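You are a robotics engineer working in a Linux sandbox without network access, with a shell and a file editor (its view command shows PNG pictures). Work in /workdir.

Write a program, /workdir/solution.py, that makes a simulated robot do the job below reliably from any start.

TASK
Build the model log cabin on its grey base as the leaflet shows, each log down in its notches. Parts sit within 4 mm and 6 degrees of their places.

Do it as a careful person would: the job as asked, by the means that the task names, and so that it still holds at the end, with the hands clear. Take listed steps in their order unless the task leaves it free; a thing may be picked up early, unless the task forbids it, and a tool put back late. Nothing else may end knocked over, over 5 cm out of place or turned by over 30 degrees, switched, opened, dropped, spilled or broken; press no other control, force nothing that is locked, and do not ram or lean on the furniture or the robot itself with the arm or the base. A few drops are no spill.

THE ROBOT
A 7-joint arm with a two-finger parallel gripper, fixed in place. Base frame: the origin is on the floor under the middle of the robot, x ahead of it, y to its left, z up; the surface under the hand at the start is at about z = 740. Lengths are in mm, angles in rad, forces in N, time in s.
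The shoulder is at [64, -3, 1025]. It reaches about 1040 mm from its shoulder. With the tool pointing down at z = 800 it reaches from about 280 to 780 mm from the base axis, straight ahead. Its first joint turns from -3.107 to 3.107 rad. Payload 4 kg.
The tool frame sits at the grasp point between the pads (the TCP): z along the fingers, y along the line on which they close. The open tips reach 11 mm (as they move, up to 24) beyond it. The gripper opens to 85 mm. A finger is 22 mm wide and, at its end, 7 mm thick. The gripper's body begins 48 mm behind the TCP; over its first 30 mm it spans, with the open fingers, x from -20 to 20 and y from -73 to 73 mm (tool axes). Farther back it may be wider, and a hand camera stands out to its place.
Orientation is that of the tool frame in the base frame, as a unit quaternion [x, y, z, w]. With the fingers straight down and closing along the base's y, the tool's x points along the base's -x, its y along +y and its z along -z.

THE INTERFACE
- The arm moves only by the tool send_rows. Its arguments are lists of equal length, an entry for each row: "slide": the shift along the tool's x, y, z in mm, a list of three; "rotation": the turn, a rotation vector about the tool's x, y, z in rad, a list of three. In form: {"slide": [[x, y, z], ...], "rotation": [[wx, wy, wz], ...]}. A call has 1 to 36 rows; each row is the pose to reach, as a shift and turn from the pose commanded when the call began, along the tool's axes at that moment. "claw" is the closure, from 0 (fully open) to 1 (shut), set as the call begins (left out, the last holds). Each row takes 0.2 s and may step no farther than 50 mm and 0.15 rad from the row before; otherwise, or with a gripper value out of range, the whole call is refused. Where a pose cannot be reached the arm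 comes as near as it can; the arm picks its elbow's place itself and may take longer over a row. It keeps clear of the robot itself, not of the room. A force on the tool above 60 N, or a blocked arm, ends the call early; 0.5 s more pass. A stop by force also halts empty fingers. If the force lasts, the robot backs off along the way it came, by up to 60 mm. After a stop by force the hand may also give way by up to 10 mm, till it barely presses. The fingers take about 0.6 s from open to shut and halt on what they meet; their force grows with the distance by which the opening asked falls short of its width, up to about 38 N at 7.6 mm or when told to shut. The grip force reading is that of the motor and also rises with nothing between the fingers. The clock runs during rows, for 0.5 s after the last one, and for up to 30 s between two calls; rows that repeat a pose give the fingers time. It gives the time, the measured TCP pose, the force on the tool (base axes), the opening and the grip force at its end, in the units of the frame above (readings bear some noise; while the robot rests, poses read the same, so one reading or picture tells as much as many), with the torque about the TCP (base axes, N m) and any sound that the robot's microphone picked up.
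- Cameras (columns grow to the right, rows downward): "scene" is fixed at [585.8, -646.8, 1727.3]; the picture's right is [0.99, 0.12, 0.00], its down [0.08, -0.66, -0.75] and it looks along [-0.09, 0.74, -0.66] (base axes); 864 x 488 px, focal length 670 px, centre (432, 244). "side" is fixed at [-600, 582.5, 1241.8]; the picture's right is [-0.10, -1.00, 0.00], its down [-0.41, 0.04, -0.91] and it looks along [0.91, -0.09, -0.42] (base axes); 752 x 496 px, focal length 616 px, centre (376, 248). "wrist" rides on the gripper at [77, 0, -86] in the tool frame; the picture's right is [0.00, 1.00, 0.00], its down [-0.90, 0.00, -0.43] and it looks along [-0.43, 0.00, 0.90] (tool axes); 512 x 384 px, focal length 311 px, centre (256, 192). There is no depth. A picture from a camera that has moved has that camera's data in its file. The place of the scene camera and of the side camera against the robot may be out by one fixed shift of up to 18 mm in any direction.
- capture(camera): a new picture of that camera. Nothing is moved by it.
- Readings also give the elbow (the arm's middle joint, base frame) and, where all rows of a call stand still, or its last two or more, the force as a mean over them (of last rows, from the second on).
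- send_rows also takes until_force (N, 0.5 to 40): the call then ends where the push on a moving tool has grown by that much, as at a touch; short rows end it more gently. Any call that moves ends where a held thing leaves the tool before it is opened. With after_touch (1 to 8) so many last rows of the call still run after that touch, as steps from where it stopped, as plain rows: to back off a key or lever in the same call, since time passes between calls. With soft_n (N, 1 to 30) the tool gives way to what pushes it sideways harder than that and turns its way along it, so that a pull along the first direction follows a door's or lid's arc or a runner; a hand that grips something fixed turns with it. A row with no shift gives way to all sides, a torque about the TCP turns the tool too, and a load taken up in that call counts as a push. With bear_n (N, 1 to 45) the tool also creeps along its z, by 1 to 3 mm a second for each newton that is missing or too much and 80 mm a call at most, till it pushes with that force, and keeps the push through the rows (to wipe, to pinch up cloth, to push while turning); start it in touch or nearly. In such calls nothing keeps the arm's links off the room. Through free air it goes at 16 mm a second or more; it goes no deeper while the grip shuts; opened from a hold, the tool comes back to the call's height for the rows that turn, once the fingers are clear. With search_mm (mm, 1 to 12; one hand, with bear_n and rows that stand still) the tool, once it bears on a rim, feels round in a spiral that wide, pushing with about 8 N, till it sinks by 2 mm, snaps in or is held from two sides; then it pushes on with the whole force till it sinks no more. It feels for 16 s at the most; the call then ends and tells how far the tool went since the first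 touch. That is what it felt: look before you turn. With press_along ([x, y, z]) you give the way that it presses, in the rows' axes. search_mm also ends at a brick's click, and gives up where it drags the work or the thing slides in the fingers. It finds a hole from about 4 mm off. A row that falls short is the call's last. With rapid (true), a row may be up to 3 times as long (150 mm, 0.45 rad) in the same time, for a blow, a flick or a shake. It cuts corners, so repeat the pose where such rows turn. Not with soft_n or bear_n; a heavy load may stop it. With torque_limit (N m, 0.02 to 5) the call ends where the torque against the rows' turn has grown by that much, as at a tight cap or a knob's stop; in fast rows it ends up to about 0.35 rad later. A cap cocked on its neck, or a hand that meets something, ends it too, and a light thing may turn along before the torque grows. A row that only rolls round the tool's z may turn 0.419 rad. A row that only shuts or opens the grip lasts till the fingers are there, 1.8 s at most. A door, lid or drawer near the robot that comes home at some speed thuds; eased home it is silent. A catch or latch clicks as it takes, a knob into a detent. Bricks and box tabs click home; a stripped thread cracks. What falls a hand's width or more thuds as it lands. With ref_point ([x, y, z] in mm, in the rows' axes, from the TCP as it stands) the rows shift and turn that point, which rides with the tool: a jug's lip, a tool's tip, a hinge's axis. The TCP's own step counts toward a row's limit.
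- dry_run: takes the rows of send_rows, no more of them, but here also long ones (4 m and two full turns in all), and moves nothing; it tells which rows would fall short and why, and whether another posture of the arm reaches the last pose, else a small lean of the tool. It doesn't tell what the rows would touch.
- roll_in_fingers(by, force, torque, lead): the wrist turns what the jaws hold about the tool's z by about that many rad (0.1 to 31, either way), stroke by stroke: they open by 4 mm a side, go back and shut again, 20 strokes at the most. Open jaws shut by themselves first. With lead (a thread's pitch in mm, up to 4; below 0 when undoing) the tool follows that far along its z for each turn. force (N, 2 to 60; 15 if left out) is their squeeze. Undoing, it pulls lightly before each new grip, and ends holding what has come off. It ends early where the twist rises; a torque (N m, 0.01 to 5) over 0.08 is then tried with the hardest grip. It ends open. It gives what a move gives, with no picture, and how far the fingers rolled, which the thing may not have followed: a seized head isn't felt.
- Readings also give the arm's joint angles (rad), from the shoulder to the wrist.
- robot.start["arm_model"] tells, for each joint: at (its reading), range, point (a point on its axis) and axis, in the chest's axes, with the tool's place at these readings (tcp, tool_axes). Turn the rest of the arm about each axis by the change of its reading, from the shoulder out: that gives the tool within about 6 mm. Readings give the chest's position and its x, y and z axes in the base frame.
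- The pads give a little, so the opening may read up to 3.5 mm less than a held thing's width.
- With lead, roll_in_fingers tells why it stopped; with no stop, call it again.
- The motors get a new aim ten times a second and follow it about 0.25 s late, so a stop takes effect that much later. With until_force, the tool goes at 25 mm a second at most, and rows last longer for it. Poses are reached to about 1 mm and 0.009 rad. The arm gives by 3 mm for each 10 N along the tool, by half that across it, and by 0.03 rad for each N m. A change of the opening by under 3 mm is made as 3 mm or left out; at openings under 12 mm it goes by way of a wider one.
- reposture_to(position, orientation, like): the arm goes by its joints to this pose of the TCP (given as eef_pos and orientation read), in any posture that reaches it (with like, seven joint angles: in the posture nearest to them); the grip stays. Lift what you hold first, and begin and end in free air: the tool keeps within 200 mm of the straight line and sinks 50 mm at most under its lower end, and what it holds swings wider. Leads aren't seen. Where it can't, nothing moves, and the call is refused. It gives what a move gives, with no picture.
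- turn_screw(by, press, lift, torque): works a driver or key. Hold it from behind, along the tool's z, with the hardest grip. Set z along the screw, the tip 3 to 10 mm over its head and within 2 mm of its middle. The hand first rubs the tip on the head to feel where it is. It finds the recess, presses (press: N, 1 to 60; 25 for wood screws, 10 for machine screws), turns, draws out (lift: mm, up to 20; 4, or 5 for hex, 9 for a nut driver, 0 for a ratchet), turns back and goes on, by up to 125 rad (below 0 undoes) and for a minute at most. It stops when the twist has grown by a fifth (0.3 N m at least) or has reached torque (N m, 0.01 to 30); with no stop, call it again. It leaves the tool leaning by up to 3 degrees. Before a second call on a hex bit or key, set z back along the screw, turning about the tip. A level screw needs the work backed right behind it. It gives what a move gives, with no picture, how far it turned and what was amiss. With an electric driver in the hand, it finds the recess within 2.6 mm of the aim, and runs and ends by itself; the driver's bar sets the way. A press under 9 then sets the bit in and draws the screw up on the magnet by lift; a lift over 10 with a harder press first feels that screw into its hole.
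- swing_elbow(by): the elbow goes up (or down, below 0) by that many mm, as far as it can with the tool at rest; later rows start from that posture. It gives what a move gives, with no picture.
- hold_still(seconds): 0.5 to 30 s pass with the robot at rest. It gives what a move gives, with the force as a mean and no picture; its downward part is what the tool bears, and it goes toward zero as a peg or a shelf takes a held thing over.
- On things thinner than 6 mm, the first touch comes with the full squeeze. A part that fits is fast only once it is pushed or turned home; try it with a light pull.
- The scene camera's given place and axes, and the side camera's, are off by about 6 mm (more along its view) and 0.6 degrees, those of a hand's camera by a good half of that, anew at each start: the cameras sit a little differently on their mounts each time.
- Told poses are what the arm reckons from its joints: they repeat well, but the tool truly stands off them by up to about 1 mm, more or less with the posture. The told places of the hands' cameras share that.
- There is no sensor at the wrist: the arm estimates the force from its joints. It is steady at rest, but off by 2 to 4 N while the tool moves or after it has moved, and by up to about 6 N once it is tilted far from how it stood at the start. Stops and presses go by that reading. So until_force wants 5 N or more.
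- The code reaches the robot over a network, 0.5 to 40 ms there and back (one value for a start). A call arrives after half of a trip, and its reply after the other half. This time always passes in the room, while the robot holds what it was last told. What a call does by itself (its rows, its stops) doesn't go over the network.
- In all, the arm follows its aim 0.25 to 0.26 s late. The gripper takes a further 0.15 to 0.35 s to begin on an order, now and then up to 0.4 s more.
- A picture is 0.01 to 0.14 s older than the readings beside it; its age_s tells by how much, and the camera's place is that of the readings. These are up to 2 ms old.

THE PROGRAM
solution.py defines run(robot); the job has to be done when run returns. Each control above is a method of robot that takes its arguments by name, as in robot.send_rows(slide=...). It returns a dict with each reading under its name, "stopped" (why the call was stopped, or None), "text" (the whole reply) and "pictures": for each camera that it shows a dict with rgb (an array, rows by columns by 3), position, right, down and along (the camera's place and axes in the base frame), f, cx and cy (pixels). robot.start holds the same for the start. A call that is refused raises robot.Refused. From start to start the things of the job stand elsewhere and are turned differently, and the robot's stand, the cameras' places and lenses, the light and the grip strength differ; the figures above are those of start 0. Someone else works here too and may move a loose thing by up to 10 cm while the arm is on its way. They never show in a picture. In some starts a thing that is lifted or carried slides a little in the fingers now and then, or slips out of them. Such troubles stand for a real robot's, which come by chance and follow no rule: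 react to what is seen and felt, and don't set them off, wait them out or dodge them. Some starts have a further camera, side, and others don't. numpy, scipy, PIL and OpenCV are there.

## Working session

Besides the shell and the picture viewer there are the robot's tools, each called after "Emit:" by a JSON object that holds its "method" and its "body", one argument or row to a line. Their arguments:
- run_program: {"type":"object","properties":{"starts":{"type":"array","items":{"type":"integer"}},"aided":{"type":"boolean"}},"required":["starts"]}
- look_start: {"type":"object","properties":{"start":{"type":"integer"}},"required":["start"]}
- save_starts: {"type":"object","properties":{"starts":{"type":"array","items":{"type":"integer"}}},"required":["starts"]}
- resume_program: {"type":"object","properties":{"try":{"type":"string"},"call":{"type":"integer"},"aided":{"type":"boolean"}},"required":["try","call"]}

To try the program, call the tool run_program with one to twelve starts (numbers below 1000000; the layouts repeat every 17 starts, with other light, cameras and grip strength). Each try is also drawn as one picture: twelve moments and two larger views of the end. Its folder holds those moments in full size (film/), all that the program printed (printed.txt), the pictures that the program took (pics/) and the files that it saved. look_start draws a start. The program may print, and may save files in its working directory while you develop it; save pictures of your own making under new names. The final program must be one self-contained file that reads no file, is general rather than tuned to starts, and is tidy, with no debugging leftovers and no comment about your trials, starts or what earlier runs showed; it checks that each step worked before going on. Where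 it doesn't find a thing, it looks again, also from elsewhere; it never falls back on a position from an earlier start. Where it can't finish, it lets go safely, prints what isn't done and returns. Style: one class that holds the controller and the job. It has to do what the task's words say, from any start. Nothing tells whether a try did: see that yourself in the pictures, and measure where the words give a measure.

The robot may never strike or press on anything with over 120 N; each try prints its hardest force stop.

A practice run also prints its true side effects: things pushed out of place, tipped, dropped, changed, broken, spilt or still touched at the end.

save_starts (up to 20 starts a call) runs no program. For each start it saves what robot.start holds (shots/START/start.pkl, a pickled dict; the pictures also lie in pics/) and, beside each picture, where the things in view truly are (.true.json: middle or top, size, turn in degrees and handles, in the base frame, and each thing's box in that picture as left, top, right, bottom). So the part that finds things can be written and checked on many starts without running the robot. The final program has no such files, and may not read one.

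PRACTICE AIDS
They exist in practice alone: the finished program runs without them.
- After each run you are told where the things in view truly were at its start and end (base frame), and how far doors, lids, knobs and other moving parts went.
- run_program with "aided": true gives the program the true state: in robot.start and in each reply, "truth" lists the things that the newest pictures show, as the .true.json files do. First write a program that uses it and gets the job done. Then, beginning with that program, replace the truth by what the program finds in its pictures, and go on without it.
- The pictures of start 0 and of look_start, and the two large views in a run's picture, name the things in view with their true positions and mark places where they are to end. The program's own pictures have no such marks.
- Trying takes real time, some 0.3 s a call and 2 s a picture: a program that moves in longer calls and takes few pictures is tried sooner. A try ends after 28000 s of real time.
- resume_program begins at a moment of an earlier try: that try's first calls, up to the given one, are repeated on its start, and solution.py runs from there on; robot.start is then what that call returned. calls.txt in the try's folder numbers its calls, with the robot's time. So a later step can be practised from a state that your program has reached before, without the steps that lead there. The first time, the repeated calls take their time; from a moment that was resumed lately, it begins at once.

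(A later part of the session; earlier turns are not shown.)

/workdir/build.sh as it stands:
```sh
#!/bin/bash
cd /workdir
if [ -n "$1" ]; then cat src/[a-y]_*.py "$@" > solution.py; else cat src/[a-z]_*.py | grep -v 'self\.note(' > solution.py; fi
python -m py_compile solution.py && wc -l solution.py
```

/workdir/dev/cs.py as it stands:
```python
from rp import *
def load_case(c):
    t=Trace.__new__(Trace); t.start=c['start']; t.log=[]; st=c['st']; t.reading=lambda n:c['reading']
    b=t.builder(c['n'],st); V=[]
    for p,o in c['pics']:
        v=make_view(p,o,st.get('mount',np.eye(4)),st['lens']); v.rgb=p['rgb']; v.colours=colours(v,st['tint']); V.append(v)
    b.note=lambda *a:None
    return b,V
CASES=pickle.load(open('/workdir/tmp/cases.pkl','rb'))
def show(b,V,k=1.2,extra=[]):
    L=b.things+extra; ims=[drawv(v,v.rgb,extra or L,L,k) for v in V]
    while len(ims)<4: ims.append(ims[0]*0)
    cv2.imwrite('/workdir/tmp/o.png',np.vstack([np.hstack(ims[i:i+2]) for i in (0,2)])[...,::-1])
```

```bash
cd /workdir; cat src/e_look.py
```

```text
    # ------------------------------------------------------------ looking

    def take_in(self, picture):
        """The view for a wrist picture, whose finely told place also refines the tool's."""
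        view = make_view(picture, self.reading['opening'], self.mount, self.lens)
        self.bias = view.hand.T[:3, 3] - self.reading['eef_pos']
        if self.tint is not None:
            view.colours = colours(view, self.tint)
        return view

    def look(self):
        return self.take_in(self.robot.capture(camera='wrist')['pictures']['wrist'])

    def viewpoint(self, target, distance, turn=0.0, tilt=0.0, aside=0.0):
        """The tool pose from which the camera sees the target in its middle; with no tilts, from straight above."""
        return (flat(*target, self.bearing(target) + turn) @ turned(aside, tilt) @ pose((0, 0, distance))
                @ DOWN @ turned(z=PI / 2) @ inv(MOUNT))

    def look_from(self, ways):
        """A list with the view from the first of the tool poses that the arm can take with room to spare."""
        for T in ways:
            if np.isfinite(self.strain(T)) and self.clearance(T, 30, 85) > 25:
                return [] if self.travel(T, 85) else [self.look()]
        return []

    def look_round(self, target, distance=280):
        """Views of a spot from four sides."""
        views = []
        for tilt, aside in ((0.35, 0), (0, 0.38), (-0.35, 0), (0, -0.38)):
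            views += self.look_from(self.viewpoint(target, distance + more, 0, tilt + lean, aside)
                                    for lean in TILTS for more in (0, 70))
        return views

    def work_bearings(self):
        """Between which bearings the scene camera shows brown things at the table's height."""
        picture = self.robot.capture(camera='scene')['pictures']['scene']
        tones = np.log(np.asarray(picture['rgb'], np.float32) + 10)
        brown = (tones[..., 0] - tones[..., 1] > 0.3) & (tones[..., 1] - tones[..., 2] > 0.3)
        row, column = np.nonzero(cv2.erode(brown.astype(np.uint8), np.ones((2, 2))))
        rays = picture['along'] + (np.outer(column - picture['cx'], picture['right'])
                                   + np.outer(row - picture['cy'], picture['down'])) / picture['f']
        spots = picture['position'] + rays * (TABLE + 15 - picture['position'][2]) / rays[:, 2:] - self.shoulder
        spots = spots[(norm(spots[:, :2]) > 280) & (norm(spots[:, :2]) < 950)]
        if len(spots) < 200:
            return self.polar(self.aim)[1] + np.array([-1.3, 1.3])
        return np.percentile(np.arctan2(spots[:, 1], spots[:, 0]), (1, 99))

    def survey(self, margin=0.0, radii=(490, 730)):
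        """Views from above, on arcs over the table."""
        low, high = self.bearings + (-margin, margin)
        bearings = np.linspace(low, high, int((high - low) / 0.3) + 2)
        if self.polar(self.aim)[1] > bearings.mean():
            bearings = bearings[::-1]
        self.straighten()
        views = []
        for radius in radii:
            for bearing in bearings:
                ways = [self.viewpoint(self.on_table(radius, bearing), 430, 0, tilt) for tilt in TILTS]
                self.raise_elbow()
                self.send(self.path([min(ways, key=lambda T: np.isinf(self.strain(T)))]))
                views.append(self.look())
            bearings = bearings[::-1]
        return views

    def find_table(self, views):
        """Takes the table's tint and outline from the views."""
        self.tint = table_tint(views)
        for view in views:
            view.colours = colours(view, self.tint)
        plan = make_plan(views, [], self.level)
        bare = cv2.blur((plan_view(plan, WARM, 0) > 0.2) * 1.0, (15, 15)) > 0.6
        _, labels, stats, _ = cv2.connectedComponentsWithStats(bare.astype(np.uint8))
        if len(stats) < 2:
            raise RuntimeError('no table is to be seen')
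        cells = np.argwhere(labels == 1 + stats[1:, cv2.CC_STAT_AREA].argmax())[:, ::-1]
        self.outline = cv2.convexHull((plan.corner + cells * plan.step).astype(np.float32))[:, 0]

    def inside(self, point):
        """How far a point lies within the table's edge."""
        return cv2.pointPolygonTest(self.outline, (float(point[0]), float(point[1])), True)

    def missing(self, kind):
        return KINDS[kind].count - sum(x.kind == kind for x in self.things)

    def off_leaflet(self, kind, T):
        """Whether what looks like a part is surely no bit of the leaflet."""
        sheet = [x for x in self.things if x.kind == 'leaflet' and KINDS[kind].colour == COOL]
        return gap(shape_of(kind), T, sheet, 30) >= 30

    def plausible(self, part):
        """Whether a find is clear of all known things, and is not one that came to nothing before."""
        again = part.doubtful and any(x.kind == part.kind and apart(x.T, part.T)[0] < 15 for x in self.phantoms)
        return gap(part.shape, part.T, self.others()) > -3 and self.off_leaflet(part.kind, part.T) and not again

    def guesses(self, views, kind, fallen):
        """Yields rough poses at which the views may show a missing part."""
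        sort, plan = KINDS[kind], make_plan(views, self.others(), self.level)
        turns = [way.turn for way in sort.rests if way.cost != 4] if fallen and len(sort.twins) == 1 else [turned()]
        for turn in turns:
            poses = (T for T in candidates(kind, turn, plan, self.outline, fallen) if self.off_leaflet(kind, T))
            yield from itertools.islice(poses, 2 * self.missing(kind) + 8)
            if fallen and self.sought and self.sought.kind == kind and self.by_cabin(self.sought):
                yield from traces(self.sought, turn, plan, self.others())

    def finds(self, views, kind, fallen):
        """Fits a missing part at each guess, and scores it by edges and colours; from 1 on it counts as seen.

        Where it may have fallen, it is tried both ways; standing on the table, the narrower claim, ranks higher.
        """
        sort, others, found = KINDS[kind], self.others(), []
        fallen = fallen and bool(sort.rests)
        twins = sort.twins if fallen else sort.twins[sort.twins[:, 2, 2] > 0.9]
        for anyhow, T in [(way, T) for way in sorted({False, fallen}) for T in self.guesses(views, kind, way)]:
            near = sorted(views, key=lambda view: norm(view.eye[:2, 3] - T[:2, 3]))[:6]
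            spread = play(kind, 4) * (1 if anyhow else (1.5, 1.5, 0.12, 0, 0, 1.5))
            for twin, yaw in itertools.product(twins if anyhow else twins[:1], both_ways(0, sort.vague)):
                start = thing(kind, flat(*T[:3, 3], yaw) @ flat(*-T[:3, 3]) @ T @ twin)
                if anyhow and kind == 'roof':
                    onto_colour(near, start)
                for rounds in (1, 2):
                    part = thing(kind, start.T, twins)
                    fit(near, [part], others, spread * rounds / 2, rounds=rounds)
                    sharp = agreement(near, part, others)[0]
                    score = sharp * contrast(near, part, others) / sort.least
                    found.append(Record(part=part, views=near, score=score, rank=score * sharp / (1 + 0.25 * anyhow)))
        self.note('tried', kind, *[round(x.score, 1) for x in sorted(found, key=lambda find: -find.rank)[:16:2]])
        return found

    def accept(self, views, finds, least):
        """Adds the best finds to the known things, as long as their kinds are missing."""
        for find in sorted(finds, key=lambda find: -find.rank):
            find.part.doubtful = find.score < 1.5
            if (find.score > least and self.missing(find.part.kind) and self.plausible(find.part)
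                    and not outdone(find.views, find.part, self.others())):
                self.things.append(find.part)
                self.tell_apart(views, find.part)
                self.note('found', find.part, find.score, find.part.T[:3, 3], find.part.T[2, :3])

    def detect(self, views, kinds, fallen=False):
        """Adds the missing parts that the views show, standing on the table or in any way they may have fallen.

        Where several kinds share a colour, the sure finds go first, and then the doubtful ones of all compete.
        """
        for _, group in itertools.groupby(kinds, key=lambda kind: KINDS[kind].colour):
            wanted = list(filter(self.missing, group))
            for kind in wanted if len(wanted) > 1 else ():
                self.accept(views, self.finds(views, kind, fallen), 1.5)
            self.accept(views, sum((self.finds(views, kind, fallen) for kind in filter(self.missing, wanted)), []), 1)

    def seat_camera(self, views):
        """Looks at the base from several sides and works out how the camera really sits on the hand."""
        close = []
        for turn, distance in ((-1.9, 250), (-1.0, 300), (0, 230), (1.0, 260), (1.9, 290)):
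            close += self.look_from(self.viewpoint(self.base.T[:3, 3], distance, turn * share, tilt)
                                    for share in (1, 0.8, 0.6) for tilt in (0.45, 0.3, 0.15, 0.6, 0))
        useful = close + sorted(views, key=lambda view: norm(view.eye[:2, 3] - self.base.T[:2, 3]))[:5]
        for _ in range(2):
            self.lens = calibrate(useful, self.base, self.lens)
            for view in views + close:
                set_lens(view, self.lens)
        self.level = self.base.T[2, 3]
        return close

    def take_stock(self):
        """Finds the table, the base and all parts, and calibrates the wrist camera."""
        self.bearings = self.work_bearings()
        views = []
        for margin, radii in ((0, (490, 730)), (0.5, (430, 600, 770))):
            views += self.survey(margin, radii)
            self.find_table(views)
            self.detect(views, ('base', 'leaflet', 'roof'))
            if not self.missing('base'):
                break
        else:
            raise RuntimeError('the base is not to be found')
        self.base = next(x for x in self.things if x.kind == 'base')
        views += self.seat_camera(views)
        self.find_table(views)
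        self.things, self.base.place = [self.base], np.eye(4)
        self.detect(views, KINDS)

    # ------------------------------------------------------------ keeping track

    def cabin(self):
        return [x for x in self.things if x.place is not None]

    def loose(self, kind=None):
        return [x for x in self.others() if x.place is None and x.kind != 'leaflet' and kind in (None, x.kind)]

    def built(self, step):
        return [slot for slot in self.slots if slot.step == step and slot.part]

    def next_slot(self):
        return next((slot for slot in self.slots if not slot.part), None)

    def by_cabin(self, part, reach=40):
        """Whether a part is that near the cabin, or would be if it fell."""
        poses = part.T, resting(part.kind, part.T, self.level)
        return any(gap(part.shape, T, self.cabin(), reach) < reach for T in poses)

    def forget(self, part):
        """Gives up a part's pose; it will be looked for round there."""
        self.things = [x for x in self.things if x is not part]
        self.lost.append(part)
        if part.doubtful:
            self.phantoms.append(part)

    def tell_apart(self, views, part):
        """Keeps, of the poses that look nearly the same, the one that all views so far bear out best."""
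        if len(part.twins) > 1:
            others, rivals = self.others(part), [thing(part.kind, part.T @ twin) for twin in part.twins]
            for rival in rivals:
                fit(views, [rival], others, play(part.kind, 1), rounds=0)
            part.votes += [evidence(views, [rival], others) for rival in rivals]
            best = part.votes.argmax()
            if apart(part.T, rivals[best].T)[1] > 0.4:
                part.T, part.twins = rivals[best].T, inv(part.twins[best]) @ part.twins

    def in_view(self, views, part, share=0.5):
        return agreement(views, part, self.others(part))[1] > share * len(part.shape.points)

    def confirm(self, views, part, strictness=0.9):
        """Refits a loose part; tells whether it is still there, or None if the views don't show enough of it."""
        others, before = self.others(part), part.T
        if not self.in_view(views, part, 0.3):
            return None
        spread, results = np.array([2, 2, 0.5, 0.004, 0.004, 2.5 / part.shape.radius]), []
        for rounds in (1, 0):
            seen = thing(part.kind, before)
            fit(views, [seen], others, spread, flat(*before[:3, 3]), rounds)
            results.append((presence(views, seen, others), seen.T))
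        part.T = max(results, key=lambda result: result[0])[1]
        self.tell_apart(views, part)
        if presence(views, part, others) < strictness * KINDS[part.kind].least:
            part.T = before
            return False
        return True

    def review(self, views, target=None):
        """Checks the loose parts against new views, the target most strictly, and forgets those that are gone."""
        for part in self.loose():
            there = self.confirm(views, part, 0.9 if part is target or len(views) > 1 else 0.55)
            if there and part is target and part.doubtful:
                there = bool(agreement(views, part, self.others(part))[0] > 0.31)
                part.doubtful = not there
            if there is False:
                self.forget(part)

    def recall(self, views):
        """Adopts a missing part if the views show it in the next place on the cabin."""
        slot = self.next_slot()
        if slot and self.missing(slot.kind):
            part = thing(slot.kind, self.goal(slot))
            if self.in_view(views, part):
                self.adopt(views, part, slot, 0 if contrast(views, part, self.others()) > 0.1 else 0.42)

    def search(self, views):
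        """Looks in the views for what is missing, on the cabin and anywhere else."""
        self.review(views)
        self.recall(views)
        self.detect(views, KINDS, fallen=True)

    def find_missing(self):
        """Looks for parts that aren't where they were: round their last places, everywhere, and at last afresh."""
        for _ in range(5):
            self.lost = [x for x in self.lost if self.missing(x.kind)]
            if self.lost:
                part = self.sought = self.lost.pop()
                height = max(x.T[2, 3] for x in self.cabin()) if self.by_cabin(part) else self.level
                self.search(self.look_round(np.r_[part.T[:2, 3], (height + self.level) / 2 + 10]))
        self.sought = None
        for margin, radii, last in ((0.15, (430, 600, 770), False), (0.5, (400, 520, 680), True)):
            slot = self.next_slot()
            stuck = slot and not self.loose(slot.kind)
            if stuck or slot and sum(map(self.missing, KINDS)) > self.unseen:
                views = self.survey(margin, radii)
                brown = [x for x in self.loose() if KINDS[x.kind].colour == BROWN]
                self.things = self.others(*(x for x in brown if x.doubtful or stuck and last))
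                self.phantoms = [] if stuck and last else self.phantoms
                self.search(views)
        self.lost, self.unseen = [], sum(map(self.missing, KINDS))

    def see_held(self, view, roll=0.0):
        """Measures how the part sits in the fingers and takes it out of the view. Returns how well it fits there."""
        part, tool = self.held.part, view.hand.T
        part.T = tool @ self.held.taken
        refit([view], [part], self.others() + [view.hand], (0.8, 0.5, 0.3, 0.015, 0.004, 0.005),
              (1 + 5 * abs(tool[2, 0]), 0.6, 6, 0.04 + roll, 0.07, self.held.width / 1500),
              tool @ pose((0, 0, finger_tip(self.reading['opening']) - 8)))
        self.held.seat = inv(tool) @ part.T
        score = agreement([view], part, self.others() + [view.hand])[0]
        self.note(' held', score, twist(inv(self.held.taken) @ self.held.seat))
        if roll or apart(self.held.taken, self.held.seat)[0] > 4:
            self.held.taken = self.held.seat
        view.open = view.open * (cv2.dilate(silhouette(view, [part]), np.ones((7, 7))) == 0)
        return score

    def move_cabin(self, T):
        """Takes the cabin to stand level at a pose, and returns that."""
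        upright = flat(*T[:2, 3], self.level, yaw_of(T))
        for part in self.cabin():
            part.T = upright @ part.place
        return upright

    def see_cabin(self, views, step=0):
        """Measures where the cabin stands and where the parts of one step sit on it. False if it is seen gone."""
        cabin, others, upright = self.cabin(), self.others(), self.move_cabin(self.base.T)
        shown = sum(len(edges.pixel) for edges in all_edges(views, cabin, others))
        if shown > 150:
            refit(views, cabin, others, (0.7, 0.7, 0.5, 0.002, 0.002, 0.004), (2, 2, 0.6, 0.002, 0.002, 0.015), upright)
        self.note(' cabin', twist(inv(upright) @ self.base.T), evidence(views, cabin, others, 0) / (shown + 1e-9), shown)
        if shown > 150 and evidence(views, cabin, others, 0.27) < 0:
            self.move_cabin(upright)
            return False
        for part in (slot.part for slot in self.built(step)):
            fit(views, [part], others, play(part.kind, 0.4) * (1, 1, 0, 0, 0, 1), rounds=0)
            part.place = inv(self.base.T) @ part.T
        return True

    def find_cabin(self, views):
        """Finds the cabin again after it has been pushed away."""
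        cabin, start, found = self.cabin(), self.base.T, []
        for x, y in itertools.product(both_ways(0, 35, 70), repeat=2):
            upright = self.move_cabin(flat(x, y, 0) @ start)
            fit(views, cabin, self.others(), np.array([12, 12, 0, 0, 0, 0.12]), upright, rounds=2)
            found.append((evidence(views, cabin, self.others()), self.base.T))
        self.move_cabin(max(found, key=lambda pair: pair[0])[1])

    def goal(self, slot):
        """Where a part belongs: at its place, drawn a little toward the parts below where these sit off theirs."""
        below = self.built(slot.step - 1)
        if slot.kind == 'chimney':
            return self.base.T @ below[0].part.place @ inv(below[0].meant) @ slot.place
        wire, rows, offsets = apply(slot.place, shape_of(slot.kind).wire), [np.diag([0.1, 0.1, 10])], [np.zeros(3)]
        for lower in below:
            touch = wire[depth(lower.part.shape, apply(inv(lower.place), wire)) > -2.5]
            if len(touch):
                x, y = touch.mean(0)[:2] - slot.place[:2, 3]
                rows.append([(1, 0, -y), (0, 1, x)])
                offsets.append((apply(lower.part.place @ inv(lower.meant), touch) - touch).mean(0)[:2])
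        pull = 0.4 * np.linalg.lstsq(np.vstack(rows), np.concatenate(offsets), rcond=None)[0]
        x, y, yaw = np.clip(pull, (-1, -1, -0.012), (1, 1, 0.012))
        return self.base.T @ flat(x, y, 0) @ slot.place @ turned(z=yaw)

    def sits(self, views, part, slot, least=0):
        """Measures a part on the cabin, and tells whether it is down in a place."""
        others, goal = self.others(part), self.goal(slot)
        start = min((goal @ A for A in KINDS[part.kind].alike), key=lambda T: apart(T, part.T)[1])
        seen = thing(part.kind, start)
        refit(views, [seen], others, play(part.kind, 1), play(part.kind, 3), start)
        error = apply(seen.T, part.shape.corners) - apply(start, part.shape.corners)
        score = agreement(views, seen, others)[0]
        self.note('sits', part, score, twist(inv(start) @ seen.T), np.abs(error[:, 2]).max())
        if score < max(least, KINDS[part.kind].sure) or max(np.abs(error[:, 2]).max(), norm(error.mean(0))) > 2.8:
            return False
        seen.T = start
        fit(views, [seen], others, play(part.kind, 1.5) * (1, 1, 0, 0, 0, 1), flat(*start[:3, 3]))
        part.T, part.place = seen.T, inv(self.base.T) @ seen.T
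        slot.meant = slot.place @ inv(goal) @ start
        return apart(start, seen.T)[1] < 0.07

    def adopt(self, views, part, slot, least=0):
        """Makes a part that sits in a place part of the cabin. Tells whether it does."""
        self.see_cabin(views)
        if self.sits(views, part, slot, least):
            slot.part, self.things = part, self.others(part) + [part]
        else:
            part.place = None
        return slot.part is part

    def inspect(self):
        """Looks at the cabin from all round; uppermost parts that are seen to have left their places are given up."""
        for _ in range(3):
            views = self.look_round(np.r_[self.base.T[:2, 3], max(x.T[2, 3] for x in self.cabin())], 250)
            if self.see_cabin(views):
                break
            self.find_cabin(views)
        self.shaken = False
        self.recall(views)
        for slot in self.slots[::-1]:
            part = slot.part
            if part and gap(part.shape, flat(0, 0, 6) @ part.T, self.others(part)) > -2:
                if self.in_view(views, part) and not self.sits(views, part, slot):
                    slot.part, self.shaken = None, True
                    self.forget(part)
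```

```bash
cd /workdir; cat src/g_job.py src/z_run.py; cat src/f_plan.py
```

```text
    # ------------------------------------------------------------ handling

    def holding(self):
        """Whether the fingers still have the part; if not, it is given up for lost and the hand is drawn up."""
        if not self.held or self.reading['opening'] > self.held.width - 5:
            return bool(self.held)
        part = self.held.part
        part.T, self.held = self.tool() @ self.held.seat, None
        self.shaken = self.shaken or self.by_cabin(part)
        self.forget(part)
        self.rise(70)
        return False

    def grasp(self, grip):
        """Goes down on a part, with two looks on the way, and shuts the fingers. Returns how it sits then, or None."""
        part = grip.part
        planned = part.T @ grip.take
        for back in (38, 0):
            self.review([self.look()], part)
            tool = part.T @ grip.take
            if self.lost or apart(tool, planned)[0] > 5 or apart(tool, planned)[1] > 0.2:
                return None
            self.send(self.path([tool @ pose((0, 0, -back))], 10), touching=not back, until_force=8)
        if (inv(tool) @ self.tool())[2, 3] > -3.5:
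            if self.adrift:
                self.send(self.path([self.tool() @ pose((0, 0, -2))]))
            self.fingers(0)
            if abs(self.reading['opening'] - grip.width) < 4.5:
                return inv(grip.held @ untwist(twist(inv(tool) @ self.tool()) * (1, 0, 1, 0, 1, 0)))
            self.fingers(grip.opening)
        self.misses.append(tool)
        self.forget(part)
        return None

    def pick(self, grip):
        """Takes a part and lifts it. Tells whether it is in the hand."""
        above = grip.part.T @ grip.take @ pose((0, 0, -70))
        if self.travel(above, grip.opening):
            return False
        seat = self.grasp(grip)
        if seat is None:
            self.send(self.path([above]))
            return False
        self.held, start = Record(part=grip.part, width=grip.width, seat=seat, taken=seat), self.aim
        self.rise(35)
        if self.holding() and self.see_held(self.look(), apart(grip.held, grip.take)[1]) < 0.18:
            self.feel([start], 8)
            self.release(grip.opening)
            self.forget(grip.part)
        return self.held is not None

    def release(self, opening):
        """Lets go, backs away and returns the view from there."""
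        self.held.part.T, self.held = self.tool() @ self.held.seat, None
        self.fingers(opening)
        self.send(self.path([self.aim @ pose((0, 0, -25)), self.aim @ pose((0, 0, -70))], 20))
        return self.look()

    def over(self, slot, way, offset, height):
        """The tool pose that holds the part over a place, a little beside it."""
        return flat(0, 0, height) @ self.goal(slot) @ flat(*offset, 0) @ way.against @ inv(self.held.seat)

    def check(self, slot):
        """Looks at the held part and at the cabin below it. Tells whether both are as they should be."""
        if not self.holding():
            return False
        view = self.look()
        if self.see_held(view) < 0.15:
            return False
        self.shaken = not self.see_cabin([view], slot.step - 1)
        return not self.shaken

    def put(self, slot):
        """Sets the held part down in a place, with fresh looks on the way; where it sticks, a little beside.

        One that keeps stopping deep in its seat is let go there. Returns the view after letting go, or None.
        """
        part, lead, bumps = self.held.part, KINDS[slot.kind].lead, 0
        way = self.set_down(part, inv(self.held.seat), self.held.width, self.goal(slot))
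        if not way:
            return None
        if self.travel(self.over(slot, way, (0, 0), lead + 25)) or not self.check(slot):
            self.shaken = self.holding() or self.shaken
            return None
        offsets = sorted(itertools.product(both_ways(0, 1.1, 2.2), both_ways(0, 1.2)), key=norm)
        for attempt, offset in enumerate(offsets):
            opening, tight = self.room(self.over(slot, way, (0, 0), 0), self.held.width, self.others())
            if np.isinf(tight) or bumps > 2:
                break
            self.send(self.path([self.over(slot, way, offset, lead + 3)], 15), until_force=10)
            if not self.check(slot):
                break
            tool = self.over(slot, way, offset, 0)
            self.feel([flat(0, 0, lead + 1.5) @ tool, tool], 5)
            if not self.holding():
                return None
            target = tool @ self.held.seat
            self.see_held(self.look())
            high = (apply(part.T, part.shape.corners) - apply(target, part.shape.corners))[:, 2]
            self.note(' down', *map(float, offset), self.tool()[2, 3] - tool[2, 3], high.mean(), high.max())
            near = 3 + np.clip(lead - 8, 0, attempt)
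            if self.tool()[2, 3] - tool[2, 3] < 1.5 or (high.mean() < near and high.max() < near + 1.8):
                return self.release(opening)
            bumps += high.mean() > lead + 2.5
            self.rise(max(lead + 3 - high.mean(), 3))
        self.rise(lead + 20)
        self.shaken = True
        return None

    def put_aside(self, slot):
        """Sets the held part down on a free spot of the table."""
        part = self.held.part
        spot, opening = self.free_spot(slot)
        self.travel(flat(0, 0, 20) @ spot @ inv(self.held.seat))
        if self.holding():
            self.see_held(self.look())
            self.feel([spot @ inv(self.held.seat)], 8)
        if self.holding():
            view = self.release(opening)
            part.T = resting(part.kind, spot, self.level)
            refit([view], [part], self.others(part), (1, 1, 0, 0, 0, 0.01), (3, 3, 0.5, 0.08, 0, 0.03),
                  flat(*part.T[:3, 3], yaw_of(part.T)))
            part.T = resting(part.kind, part.T, self.level)
            part.twins = KINDS[part.kind].twins
            part.votes = np.zeros(len(part.twins))
            if not self.confirm([view], part):
                self.forget(part)

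    def shove(self, part):
        """Slides a part that can't be grasped to where it can. Tells whether there was a way."""
        stroke = self.plan_shove(part)
        if stroke:
            tools, opening = stroke
            if not self.travel(flat(0, 0, 20) @ tools[0], opening):
                self.feel(tools[:1], 8)
            if apart(self.aim, tools[0])[0] < 4:
                self.send(self.path(tools[1:], 10, False), touching=True, until_force=15)
            way = (tools[-1] - tools[0])[:3, 3] * (1, 1, 0)
            part.T = flat(*(self.aim[:2, 3] - tools[0][:2, 3]), 0) @ part.T
            self.send(self.path([flat(*(-5 * way / norm(way))) @ self.aim]))
            self.rise(40)
            self.forget(part)
        return bool(stroke)

    def in_the_way(self):
        """The uppermost loose part that touches the cabin or lies on another part, or None."""
        strays = [x for x in self.loose() if self.by_cabin(x, 4) or gap(x.shape, x.T, self.others(x)) < 4
                  and (lowest(x.shape, x.T) > self.level + 4 or 0.06 < abs(x.T[2, 0]) < 0.99)]
        return max(strays, key=lambda x: apply(x.T, x.shape.corners)[:, 2].max(), default=None)

    def perches(self, slot):
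        """Where a level hand can stand a fallen gable up: on the ends of the top logs, beside a free place."""
        return [Record(kind='gable', step=slot.step, place=flat(19 * np.sign(x.place[0, 3]), 0, 5.5) @ x.place)
                for x in self.slots if x.kind == slot.kind == 'gable' and not x.part]

    def choose_move(self, parts, slot):
        """The grip for one of the parts and the place that it is to go to, which is None for the table."""
        if parts[0].kind == slot.kind:
            fallen = [part for part in parts if abs(part.T[2, 2]) < 0.7]
            moves = [(self.choose_grip(fallen, self.goal(perch)), perch) for perch in self.perches(slot)]
            if not any(grip for grip, _ in moves):
                moves = [(self.choose_grip(parts, self.goal(slot), 4 + 2 * slot.tries), slot)]
            if any(grip for grip, _ in moves):
                return min((move for move in moves if move[0]), key=lambda move: move[0].cost)
        return self.choose_grip(parts, None), None

    def work_on(self, slot):
        """Makes one move toward filling a place: puts a part there, or first where it can be taken better."""
        stray, goal = self.in_the_way(), self.goal(slot)
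        parts = [stray] if stray else sorted(self.loose(slot.kind), key=lambda x: norm(x.T[:2, 3] - goal[:2, 3]))
        if not parts:
            raise RuntimeError(f'no {slot.kind} is to be found')
        on_cabin = bool(stray) and self.by_cabin(stray, 4)
        grip, place = (self.choose_grip(parts, None), None) if on_cabin else self.choose_move(parts, slot)
        self.note('grip', parts[0], place is slot or bool(place) and 'PERCH', grip and grip.cost, grip and apart(grip.take, grip.held)[1], grip and grip.opening)
        if not grip:
            if not any(map(self.shove, parts)):
                raise RuntimeError(f'the {parts[0].kind} cannot be grasped')
        elif self.pick(grip):
            view = place and apart(inv(grip.held), self.held.seat)[0] < 9 and self.put(place)
            if view and not (self.adopt([view], grip.part, slot) if place is slot else self.confirm([view], grip.part)):
                self.forget(grip.part)
            if self.holding():
                self.put_aside(slot)
            self.shaken = self.shaken or on_cabin

    def let_go(self):
        """Leaves what the hand holds on whatever is below, and takes the hand clear."""
        if self.held:
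            self.feel([flat(0, 0, -self.height(self.aim)) @ self.aim], 10)
            self.release(self.held.width + 8)
        self.rise(60)

    def build(self):
        """Does the whole job, or as much as can be done, and ends with the hand clear."""
        try:
            self.take_stock()
            while slot := self.next_slot():
                slot.tries += 1
                if slot.tries > 14:
                    raise RuntimeError(f'the {slot.kind} does not go into its place')
                self.find_missing()
                if self.shaken:
                    self.inspect()
                elif slot is self.next_slot():
                    self.work_on(slot)
            print('The cabin is built.')
        except Exception as why:
            left = [f'{slot.kind} (step {slot.step})' for slot in self.slots if not slot.part]
            print(f'Not finished: {why}. Not in place: {", ".join(left)}.')
        with suppress(self.robot.Refused):
            self.let_go()


def run(robot):
    CabinBuilder(robot).build()

    # ------------------------------------------------------------ planning

    def room(self, tool, width, things):
        """How widely the fingers may open round a part at a tool pose, and what tight quarters cost there."""
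        for spare in (10, 7, 5):
            hand = hand_shape(width + spare)
            free = lowest(hand, tool) - self.level + 2.5
            free = 8.0 if free > 3 else free
            for back in (0, 25, 50):
                free = gap(hand, tool @ pose((0, 0, -back)), things, free) if free > -1.5 else free
            if free > 1.5:
                break
        return width + spare, 0.15 * (10 - spare) + np.interp(free, (-1.5, 0.5, 1.5, 4), (8, 3, 0.8, 0), left=np.inf)

    def ways_down(self, kind, goal):
        """The poses in which a part may be let go at a goal, with their costs."""
        sort = KINDS[kind]
        rolls = both_ways(*np.arange(0, sort.slack + 0.01, 0.04))
        return (np.array([flat(0, 0, 11 * abs(roll)) @ goal @ turned(roll) @ A for roll in rolls for A in sort.alike]),
                np.repeat(10 * np.abs(rolls), len(sort.alike)))

    def way_costs(self, kind, ways, held):
        """What each way down (columns) costs with each grip (rows). The chimney's peg is best seen across the ridge."""
        tools = ways[0] @ held[:, None]
        above = flat(0, 0, KINDS[kind].lead + 4) @ tools
        wrists = tools[..., 2, 3] - HAND * tools[..., 2, 2] - self.level
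        flatness = np.where((wrists > 105) & (tools[..., 2, 2] < 0.1), 3 * ramp(tools[..., 2, 2], -0.65, -0.3), np.inf)
        lengthwise = 0.3 * (kind == 'chimney') * np.abs(tools[..., :3, 0] @ ways[0][0, :3, 0])
        return ways[1] + np.maximum(self.strain(tools), self.strain(above)) + flatness + lengthwise

    def set_down(self, part, held, width, goal):
        """The best way to let a part go at a goal with a given grip, or None."""
        ways, best, limit = self.ways_down(part.kind, goal), None, np.inf
        costs = self.way_costs(part.kind, ways, held[None])[0]
        for i in np.argsort(costs):
            if not costs[i] < limit:
                break
            cost = costs[i] + self.room(ways[0][i] @ held, width, self.others(part))[1]
            if cost < limit:
                best, limit = Record(cost=cost, against=inv(goal) @ ways[0][i]), cost
        return best

    def choose_grip(self, parts, goal, limit=np.inf):
        """The best grip that takes one of the parts and sets it down at a goal, or else on the table; or None.

        Grips like those that have missed count as worse.
        """
        best = None
        for part in parts:
            table, alike = grips(part.kind), KINDS[part.kind].alike
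            tools = part.T @ alike[:, None] @ table.take
            first = table.cost + self.strain(tools) + too_flat(tools)
            for miss in self.misses:
                first += 1.5 * (norm(tools[..., :3, 3] - miss[:3, 3]) < 9) * (tools[..., :3, 2] @ miss[:3, 2] > 0.99)
            if goal is None:
                total = first + table.aside
            else:
                total = first + self.way_costs(part.kind, self.ways_down(part.kind, goal), table.held).min(1)
            for turn, i in zip(*np.unravel_index(np.argsort(total, axis=None)[:1000], total.shape)):
                if not total[turn, i] < limit - 0.1:
                    break
                width = int(table.width[i])
                opening, cost = self.room(tools[turn, i], breadth(part.kind, table.take[i], width), self.others(part))
                if total[turn, i] + cost < limit:
                    down = (Record(cost=table.aside[i]) if goal is None
                            else self.set_down(part, table.held[i], width, goal))
                    if down and first[turn, i] + cost + down.cost < limit:
                        limit = first[turn, i] + cost + down.cost
                        best = Record(part=part, cost=limit, width=width, opening=opening,
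                                      take=alike[turn] @ table.take[i], held=alike[turn] @ table.held[i])
            limit -= 0.4 * bool(best and best.part is part)
        return best

    def free_spots(self):
        """Yields where near the hand the held part may be left: as upright as may be, clear and in easy reach."""
        part, held, others = self.held.part, inv(self.held.seat), self.others()
        lying = lay_down(part.kind, held, self.held.width)[0]
        rim = np.linspace(self.outline, np.roll(self.outline, 1, 0), 60).reshape(-1, 2)
        taken = cKDTree(np.vstack([rim] + [apply(x.T, x.shape.wire)[:, :2] for x in others]))
        spots = [self.on_table(radius, bearing) for radius in range(420, 681, 26)
                 for bearing in np.arange(self.bearings[0] - 0.2, self.bearings[1] + 0.2, 0.05)]
        poses = np.array([flat(*spot, yaw) @ lying for spot in spots if self.inside(spot) > 40
                          for yaw in np.arange(0, 2 * PI, PI / 6)])
        points = part.shape.wire[::1 + len(part.shape.wire) // 30]
        clear = taken.query(points @ poses[:, :2, :3].swapaxes(1, 2) + poses[:, None, :2, 3])[0].min(1)
        costs = (self.strain(poses @ held) + 5 * ramp(-clear, -50, -10) + norm(poses[:, :2, 3] - self.aim[:2, 3]) / 300
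                 + np.abs(norm(poses[:, :2, 3] - self.shoulder[:2]) - 540) / 200)
        for T in poses[np.argsort(costs)[:min(500, np.isfinite(costs).sum())]]:
            opening, tight = self.room(T @ held, self.held.width, others)
            if gap(part.shape, T, others) > 10 and np.isfinite(tight) and self.clearance(T @ held, 8) > 7:
                yield T, opening

    def free_spot(self, slot):
        """A pose and an opening to leave the held part with; if it is next, so that it can go on from there."""
        part, spots = self.held.part, list(itertools.islice(self.free_spots(), 0, 120, 5))
        if not spots:
            raise RuntimeError(f'there is no free spot for the {part.kind}')
        onward = (spot for spot in spots if part.kind == slot.kind
                  and self.choose_move([thing(part.kind, spot[0])], slot)[1])
        return next(onward, spots[0])

    def stroke(self, part, angle, length):
        """How the finger tips can slide a part along a heading: the tool's poses and the opening, or None."""
        way, bearing, corners = heading(angle), self.bearing(part.T[:3, 3]), apply(part.T, part.shape.corners)
        opening = int(np.clip(np.ptp(corners @ heading(angle + PI / 2)) - 40, 0, 30))
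        hand, others = hand_shape(opening), self.others(part)
        heights = sorted({max(corners[:, 2].max() - bite, self.level + 3) for bite in (99, 13, 4)})
        for height, lean, flip in itertools.product(heights, (0, 0.3, 0.45, 0.6, 0.7, 0.78, 0.85), (0, PI)):
            tools = [flat(*(part.T[:3, 3] + way * stretch), bearing) @ turned(y=min(stretch / 450 - lean, 0))
                     @ turned(z=angle - bearing + flip) @ DOWN for stretch in np.linspace(0, length, 9)]
            tools = np.array([flat(0, 0, height - lowest(hand, T)) @ T for T in tools])
            while gap(hand, tools[0], [part]) < 2 or (tools[0, :3, 3] - part.T[:3, 3]) @ way > -15:
                tools = flat(*(-2 * way)) @ tools
            if (np.isfinite(self.strain(np.array([flat(0, 0, 20) @ tools[0], *tools]))).all()
                    and all(gap(hand, T, others) > 2 for T in tools)):
                return list(tools), opening
        return None

    def plan_shove(self, part):
        """The stroke that slides a part to where it is grasped best, or None."""
        others, start, best, limit = self.others(part), part.T, None, 14
        tight = min(gap(part.shape, start, others), 4) - 1
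        angles = [self.bearing(start[:3, 3]) + PI + off for off in both_ways(0, 0.3, 0.6)]
        angles += [yaw_of(start) + k * PI / 2 for k in range(4)]
        for length, angle in itertools.product((60, 90, 120, 170), angles):
            track = [flat(*(heading(angle) * s)) @ start for s in range(0, length + 1, 10)]
            if (min(map(self.inside, apply(track[-1], part.shape.corners))) > 5
                    and all(gap(part.shape, T, others) > tight for T in track)):
                part.T = track[-1]
                grip, part.T = self.choose_grip([part], None, limit - length / 70), start
                stroke = grip and self.stroke(part, angle, length)
                if stroke:
                    best, limit = stroke, grip.cost + length / 70
        return best
```

```bash
cd /workdir; ls -lat tmp/t55* ; for f in tmp/t55.txt tmp/t55a.txt; do [ -f $f ] && cut -c1-160 $f; done; cat dev/t55.py
```

```text
-rw-r--r-- 1 agent agent 1892 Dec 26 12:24 tmp/t55b.txt
from cs import *
from multiprocessing import Pool
def one(c):
    b,V=load_case(c); b.sought=thing(c['kind'],c['last']); n=len(b.things); t0=time.time()
    old=list(b.things); out=[]
    b.note=lambda *a: out.append(a) if a[0] in('tried',) and a[1]==c['kind'] else None
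    b.search(V); new=[x for x in b.things if all(x is not y for y in old)]
    return f"{c['run']} {c['n']} {c['kind']} t{time.time()-t0:.0f} {out[0][2:5] if out else ''} "+' ; '.join(f"{x.kind} {'ADOPT' if x.place is not None else ''} d={min([norm(x.T[:3,3]-t) for t in c['truth']],default=-1):.0f}" for x in new).replace('np.float64','')
if __name__=='__main__':
    for r in Pool(2).imap(one,CASES): print(r.replace('np.float64',''),flush=True)
```

```bash
cd /workdir; ./build.sh; awk 'length>120' solution.py; grep -n 'note\|truth\|open(' solution.py; cp solution.py tmp/final_v3.py; python -m pyflakes solution.py 2>/dev/null; sed -n 1,165p solution.py
```

```text
1790 solution.py
"""Builds the model log cabin on its base, step by step as the leaflet shows.

Every part is a union of convex pieces. The wrist camera finds a part by its colour in plan views
of the table and then fits its edges. The same models serve to choose grasps that keep clear.
Lengths are in mm and angles in rad.
"""
import itertools
from contextlib import suppress
from functools import lru_cache
from types import SimpleNamespace as Record

import cv2
import numpy as np
from scipy.ndimage import minimum_filter1d
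from scipy.optimize import least_squares
from scipy.spatial import ConvexHull, cKDTree
from scipy.spatial.transform import Rotation

PI = np.pi
TABLE = 740.0


# ---------------------------------------------------------------- geometry

def pose(position=(0, 0, 0), turn=(0, 0, 0)):
    """A 4 x 4 pose from a position and a rotation vector."""
    T = np.eye(4)
    T[:3, :3] = cv2.Rodrigues(np.array(turn, float))[0]
    T[:3, 3] = position
    return T


def flat(x, y, z, yaw=0.0):
    """A level pose."""
    return pose((x, y, z), (0, 0, yaw))


def turned(x=0.0, y=0.0, z=0.0):
    return pose(turn=(x, y, z))


def apply(T, points):
    return np.asarray(points) @ T[:3, :3].T + T[:3, 3]


def inv(T):
    return np.linalg.inv(T)


def norm(v, axis=-1):
    return np.linalg.norm(v, axis=axis)


def twist(T):
    """Position and rotation vector of a pose."""
    return np.r_[T[:3, 3], Rotation.from_matrix(T[:3, :3]).as_rotvec()]


def untwist(change):
    return pose(change[:3], change[3:])


def apart(A, B):
    """Distance and angle between two poses."""
    change = twist(inv(A) @ B)
    return norm(change[:3]), norm(change[3:])


def yaw_of(T):
    return np.arctan2(T[1, 0], T[0, 0])


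def heading(angle):
    return np.array([np.cos(angle), np.sin(angle), 0])


def ramp(x, low, high):
    return np.clip((x - low) / (high - low), 0, 1)


def wrap(angle, period=2 * PI):
    return (angle + period / 2) % period - period / 2


def box(*ranges):
    """All points with these coordinates."""
    return np.array(list(itertools.product(*ranges)), float)


def bar(xs, section):
    """A prism along x with the given (y, z) section."""
    return np.array([(x, y, z) for x in xs for y, z in section], float)


def solid(pieces, step=4.0):
    """A union of convex pieces: their planes, and points along the union's edges."""
    planes, edges = [], []
    for corners in pieces:
        faces = ConvexHull(corners).equations
        faces = faces[np.unique(faces.round(3) + 0.0, axis=0, return_index=True)[1]]
        planes.append(faces)
        on = np.abs(corners @ faces[:, :3].T + faces[:, 3]) < 1e-2
        for i, j in itertools.combinations(range(len(corners)), 2):
            length = norm(corners[j] - corners[i])
            if (on[i] & on[j]).sum() >= 2 and length > 2.5:
                n = max(2, round(length / step))
                along = (corners[j] - corners[i]) / length
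                edges += [np.r_[corners[i] + along * length * (k + 0.5) / n, along] for k in range(n)]
    most = max(map(len, planes))
    shape = Record(pieces=pieces, corners=np.vstack(pieces),
                   planes=np.array([np.resize(p, (most, 4)) for p in planes]).swapaxes(0, 1))
    shape.radius = norm(shape.corners).max()
    edges = np.array(edges)
    edges = edges[np.unique(edges[:, :3].round(1), axis=0, return_index=True)[1]]
    points, along = edges[:, :3], edges[:, 3:]

    # An edge between two pieces that lie flush is none; of the others, keep the faces on both sides.
    u = np.cross(along, (0.31, 0.57, 0.76))
    u /= norm(u)[:, None]
    turn = np.linspace(0, 2 * PI, 72, endpoint=False)[:, None]
    ring = u[:, None] * np.cos(turn) + np.cross(along, u)[:, None] * np.sin(turn)
    inside = depth(shape, points[:, None] + 0.2 * ring) > -1e-6
    count = inside.sum(1)
    real = (np.abs(count - 36) > 3) & (count < 70) & (count > 0)
    rows = np.arange(len(points))
    sides = np.stack([ring[rows, (inside & ~np.roll(inside, k, 1)).argmax(1)] for k in (1, -1)], 1)
    reach = np.arange(0.5, 6.1, 0.5)
    level = depth(shape, points[:, None, None] + sides[:, :, None] * reach[:, None])
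    width = 0.5 + 0.5 * np.cumprod(np.abs(level) < 0.1 + 0.09 * reach, axis=2).sum(2)
    shape.points, shape.along, shape.sides = points[real], along[real], (sides * width[..., None])[real]
    shape.wire = np.vstack([shape.points, np.unique(shape.corners, axis=0), [piece.mean(0) for piece in pieces]])
    return shape


def depth(shape, points):
    """How deep the points lie in a solid; below zero outside."""
    heights = shape.planes[..., :3] @ points.reshape(-1, 3).T + shape.planes[..., 3:]
    return -heights.max(0).min(0).reshape(points.shape[:-1])


def hidden(shape, eye, points, slack=0.4):
    """Which of the points a solid hides from the eye (all in the solid's frame)."""
    start = (shape.planes[..., :3] @ eye + shape.planes[..., 3] + slack * 0.2)[..., None]
    rate = shape.planes[..., :3] @ (points - eye).T
    rate[np.abs(rate) < 1e-9] = 1e-9
    t = -start / rate
    enter = np.where(rate < 0, t, 0).max(0)
    leave = np.where(rate > 0, t, 9).min(0)
    return ((enter < leave) & (enter < 1 - slack / norm(points - eye))).any(0)


def gap(shape, T, things, most=20.0):
    """The least distance from a solid at T to the things, up to `most`; below zero where they overlap."""
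    for thing in things:
        A = inv(thing.T) @ T
        if norm(A[:3, 3]) < shape.radius + thing.shape.radius + most:
            for body, points in ((thing.shape, apply(A, shape.wire)), (shape, apply(inv(A), thing.shape.wire))):
                near = ((points > body.corners.min(0) - most) & (points < body.corners.max(0) + most)).all(1)
                if near.any():
                    most = min(most, -depth(body, points[near]).max())
                if most < -3:
                    return most
    return most
```

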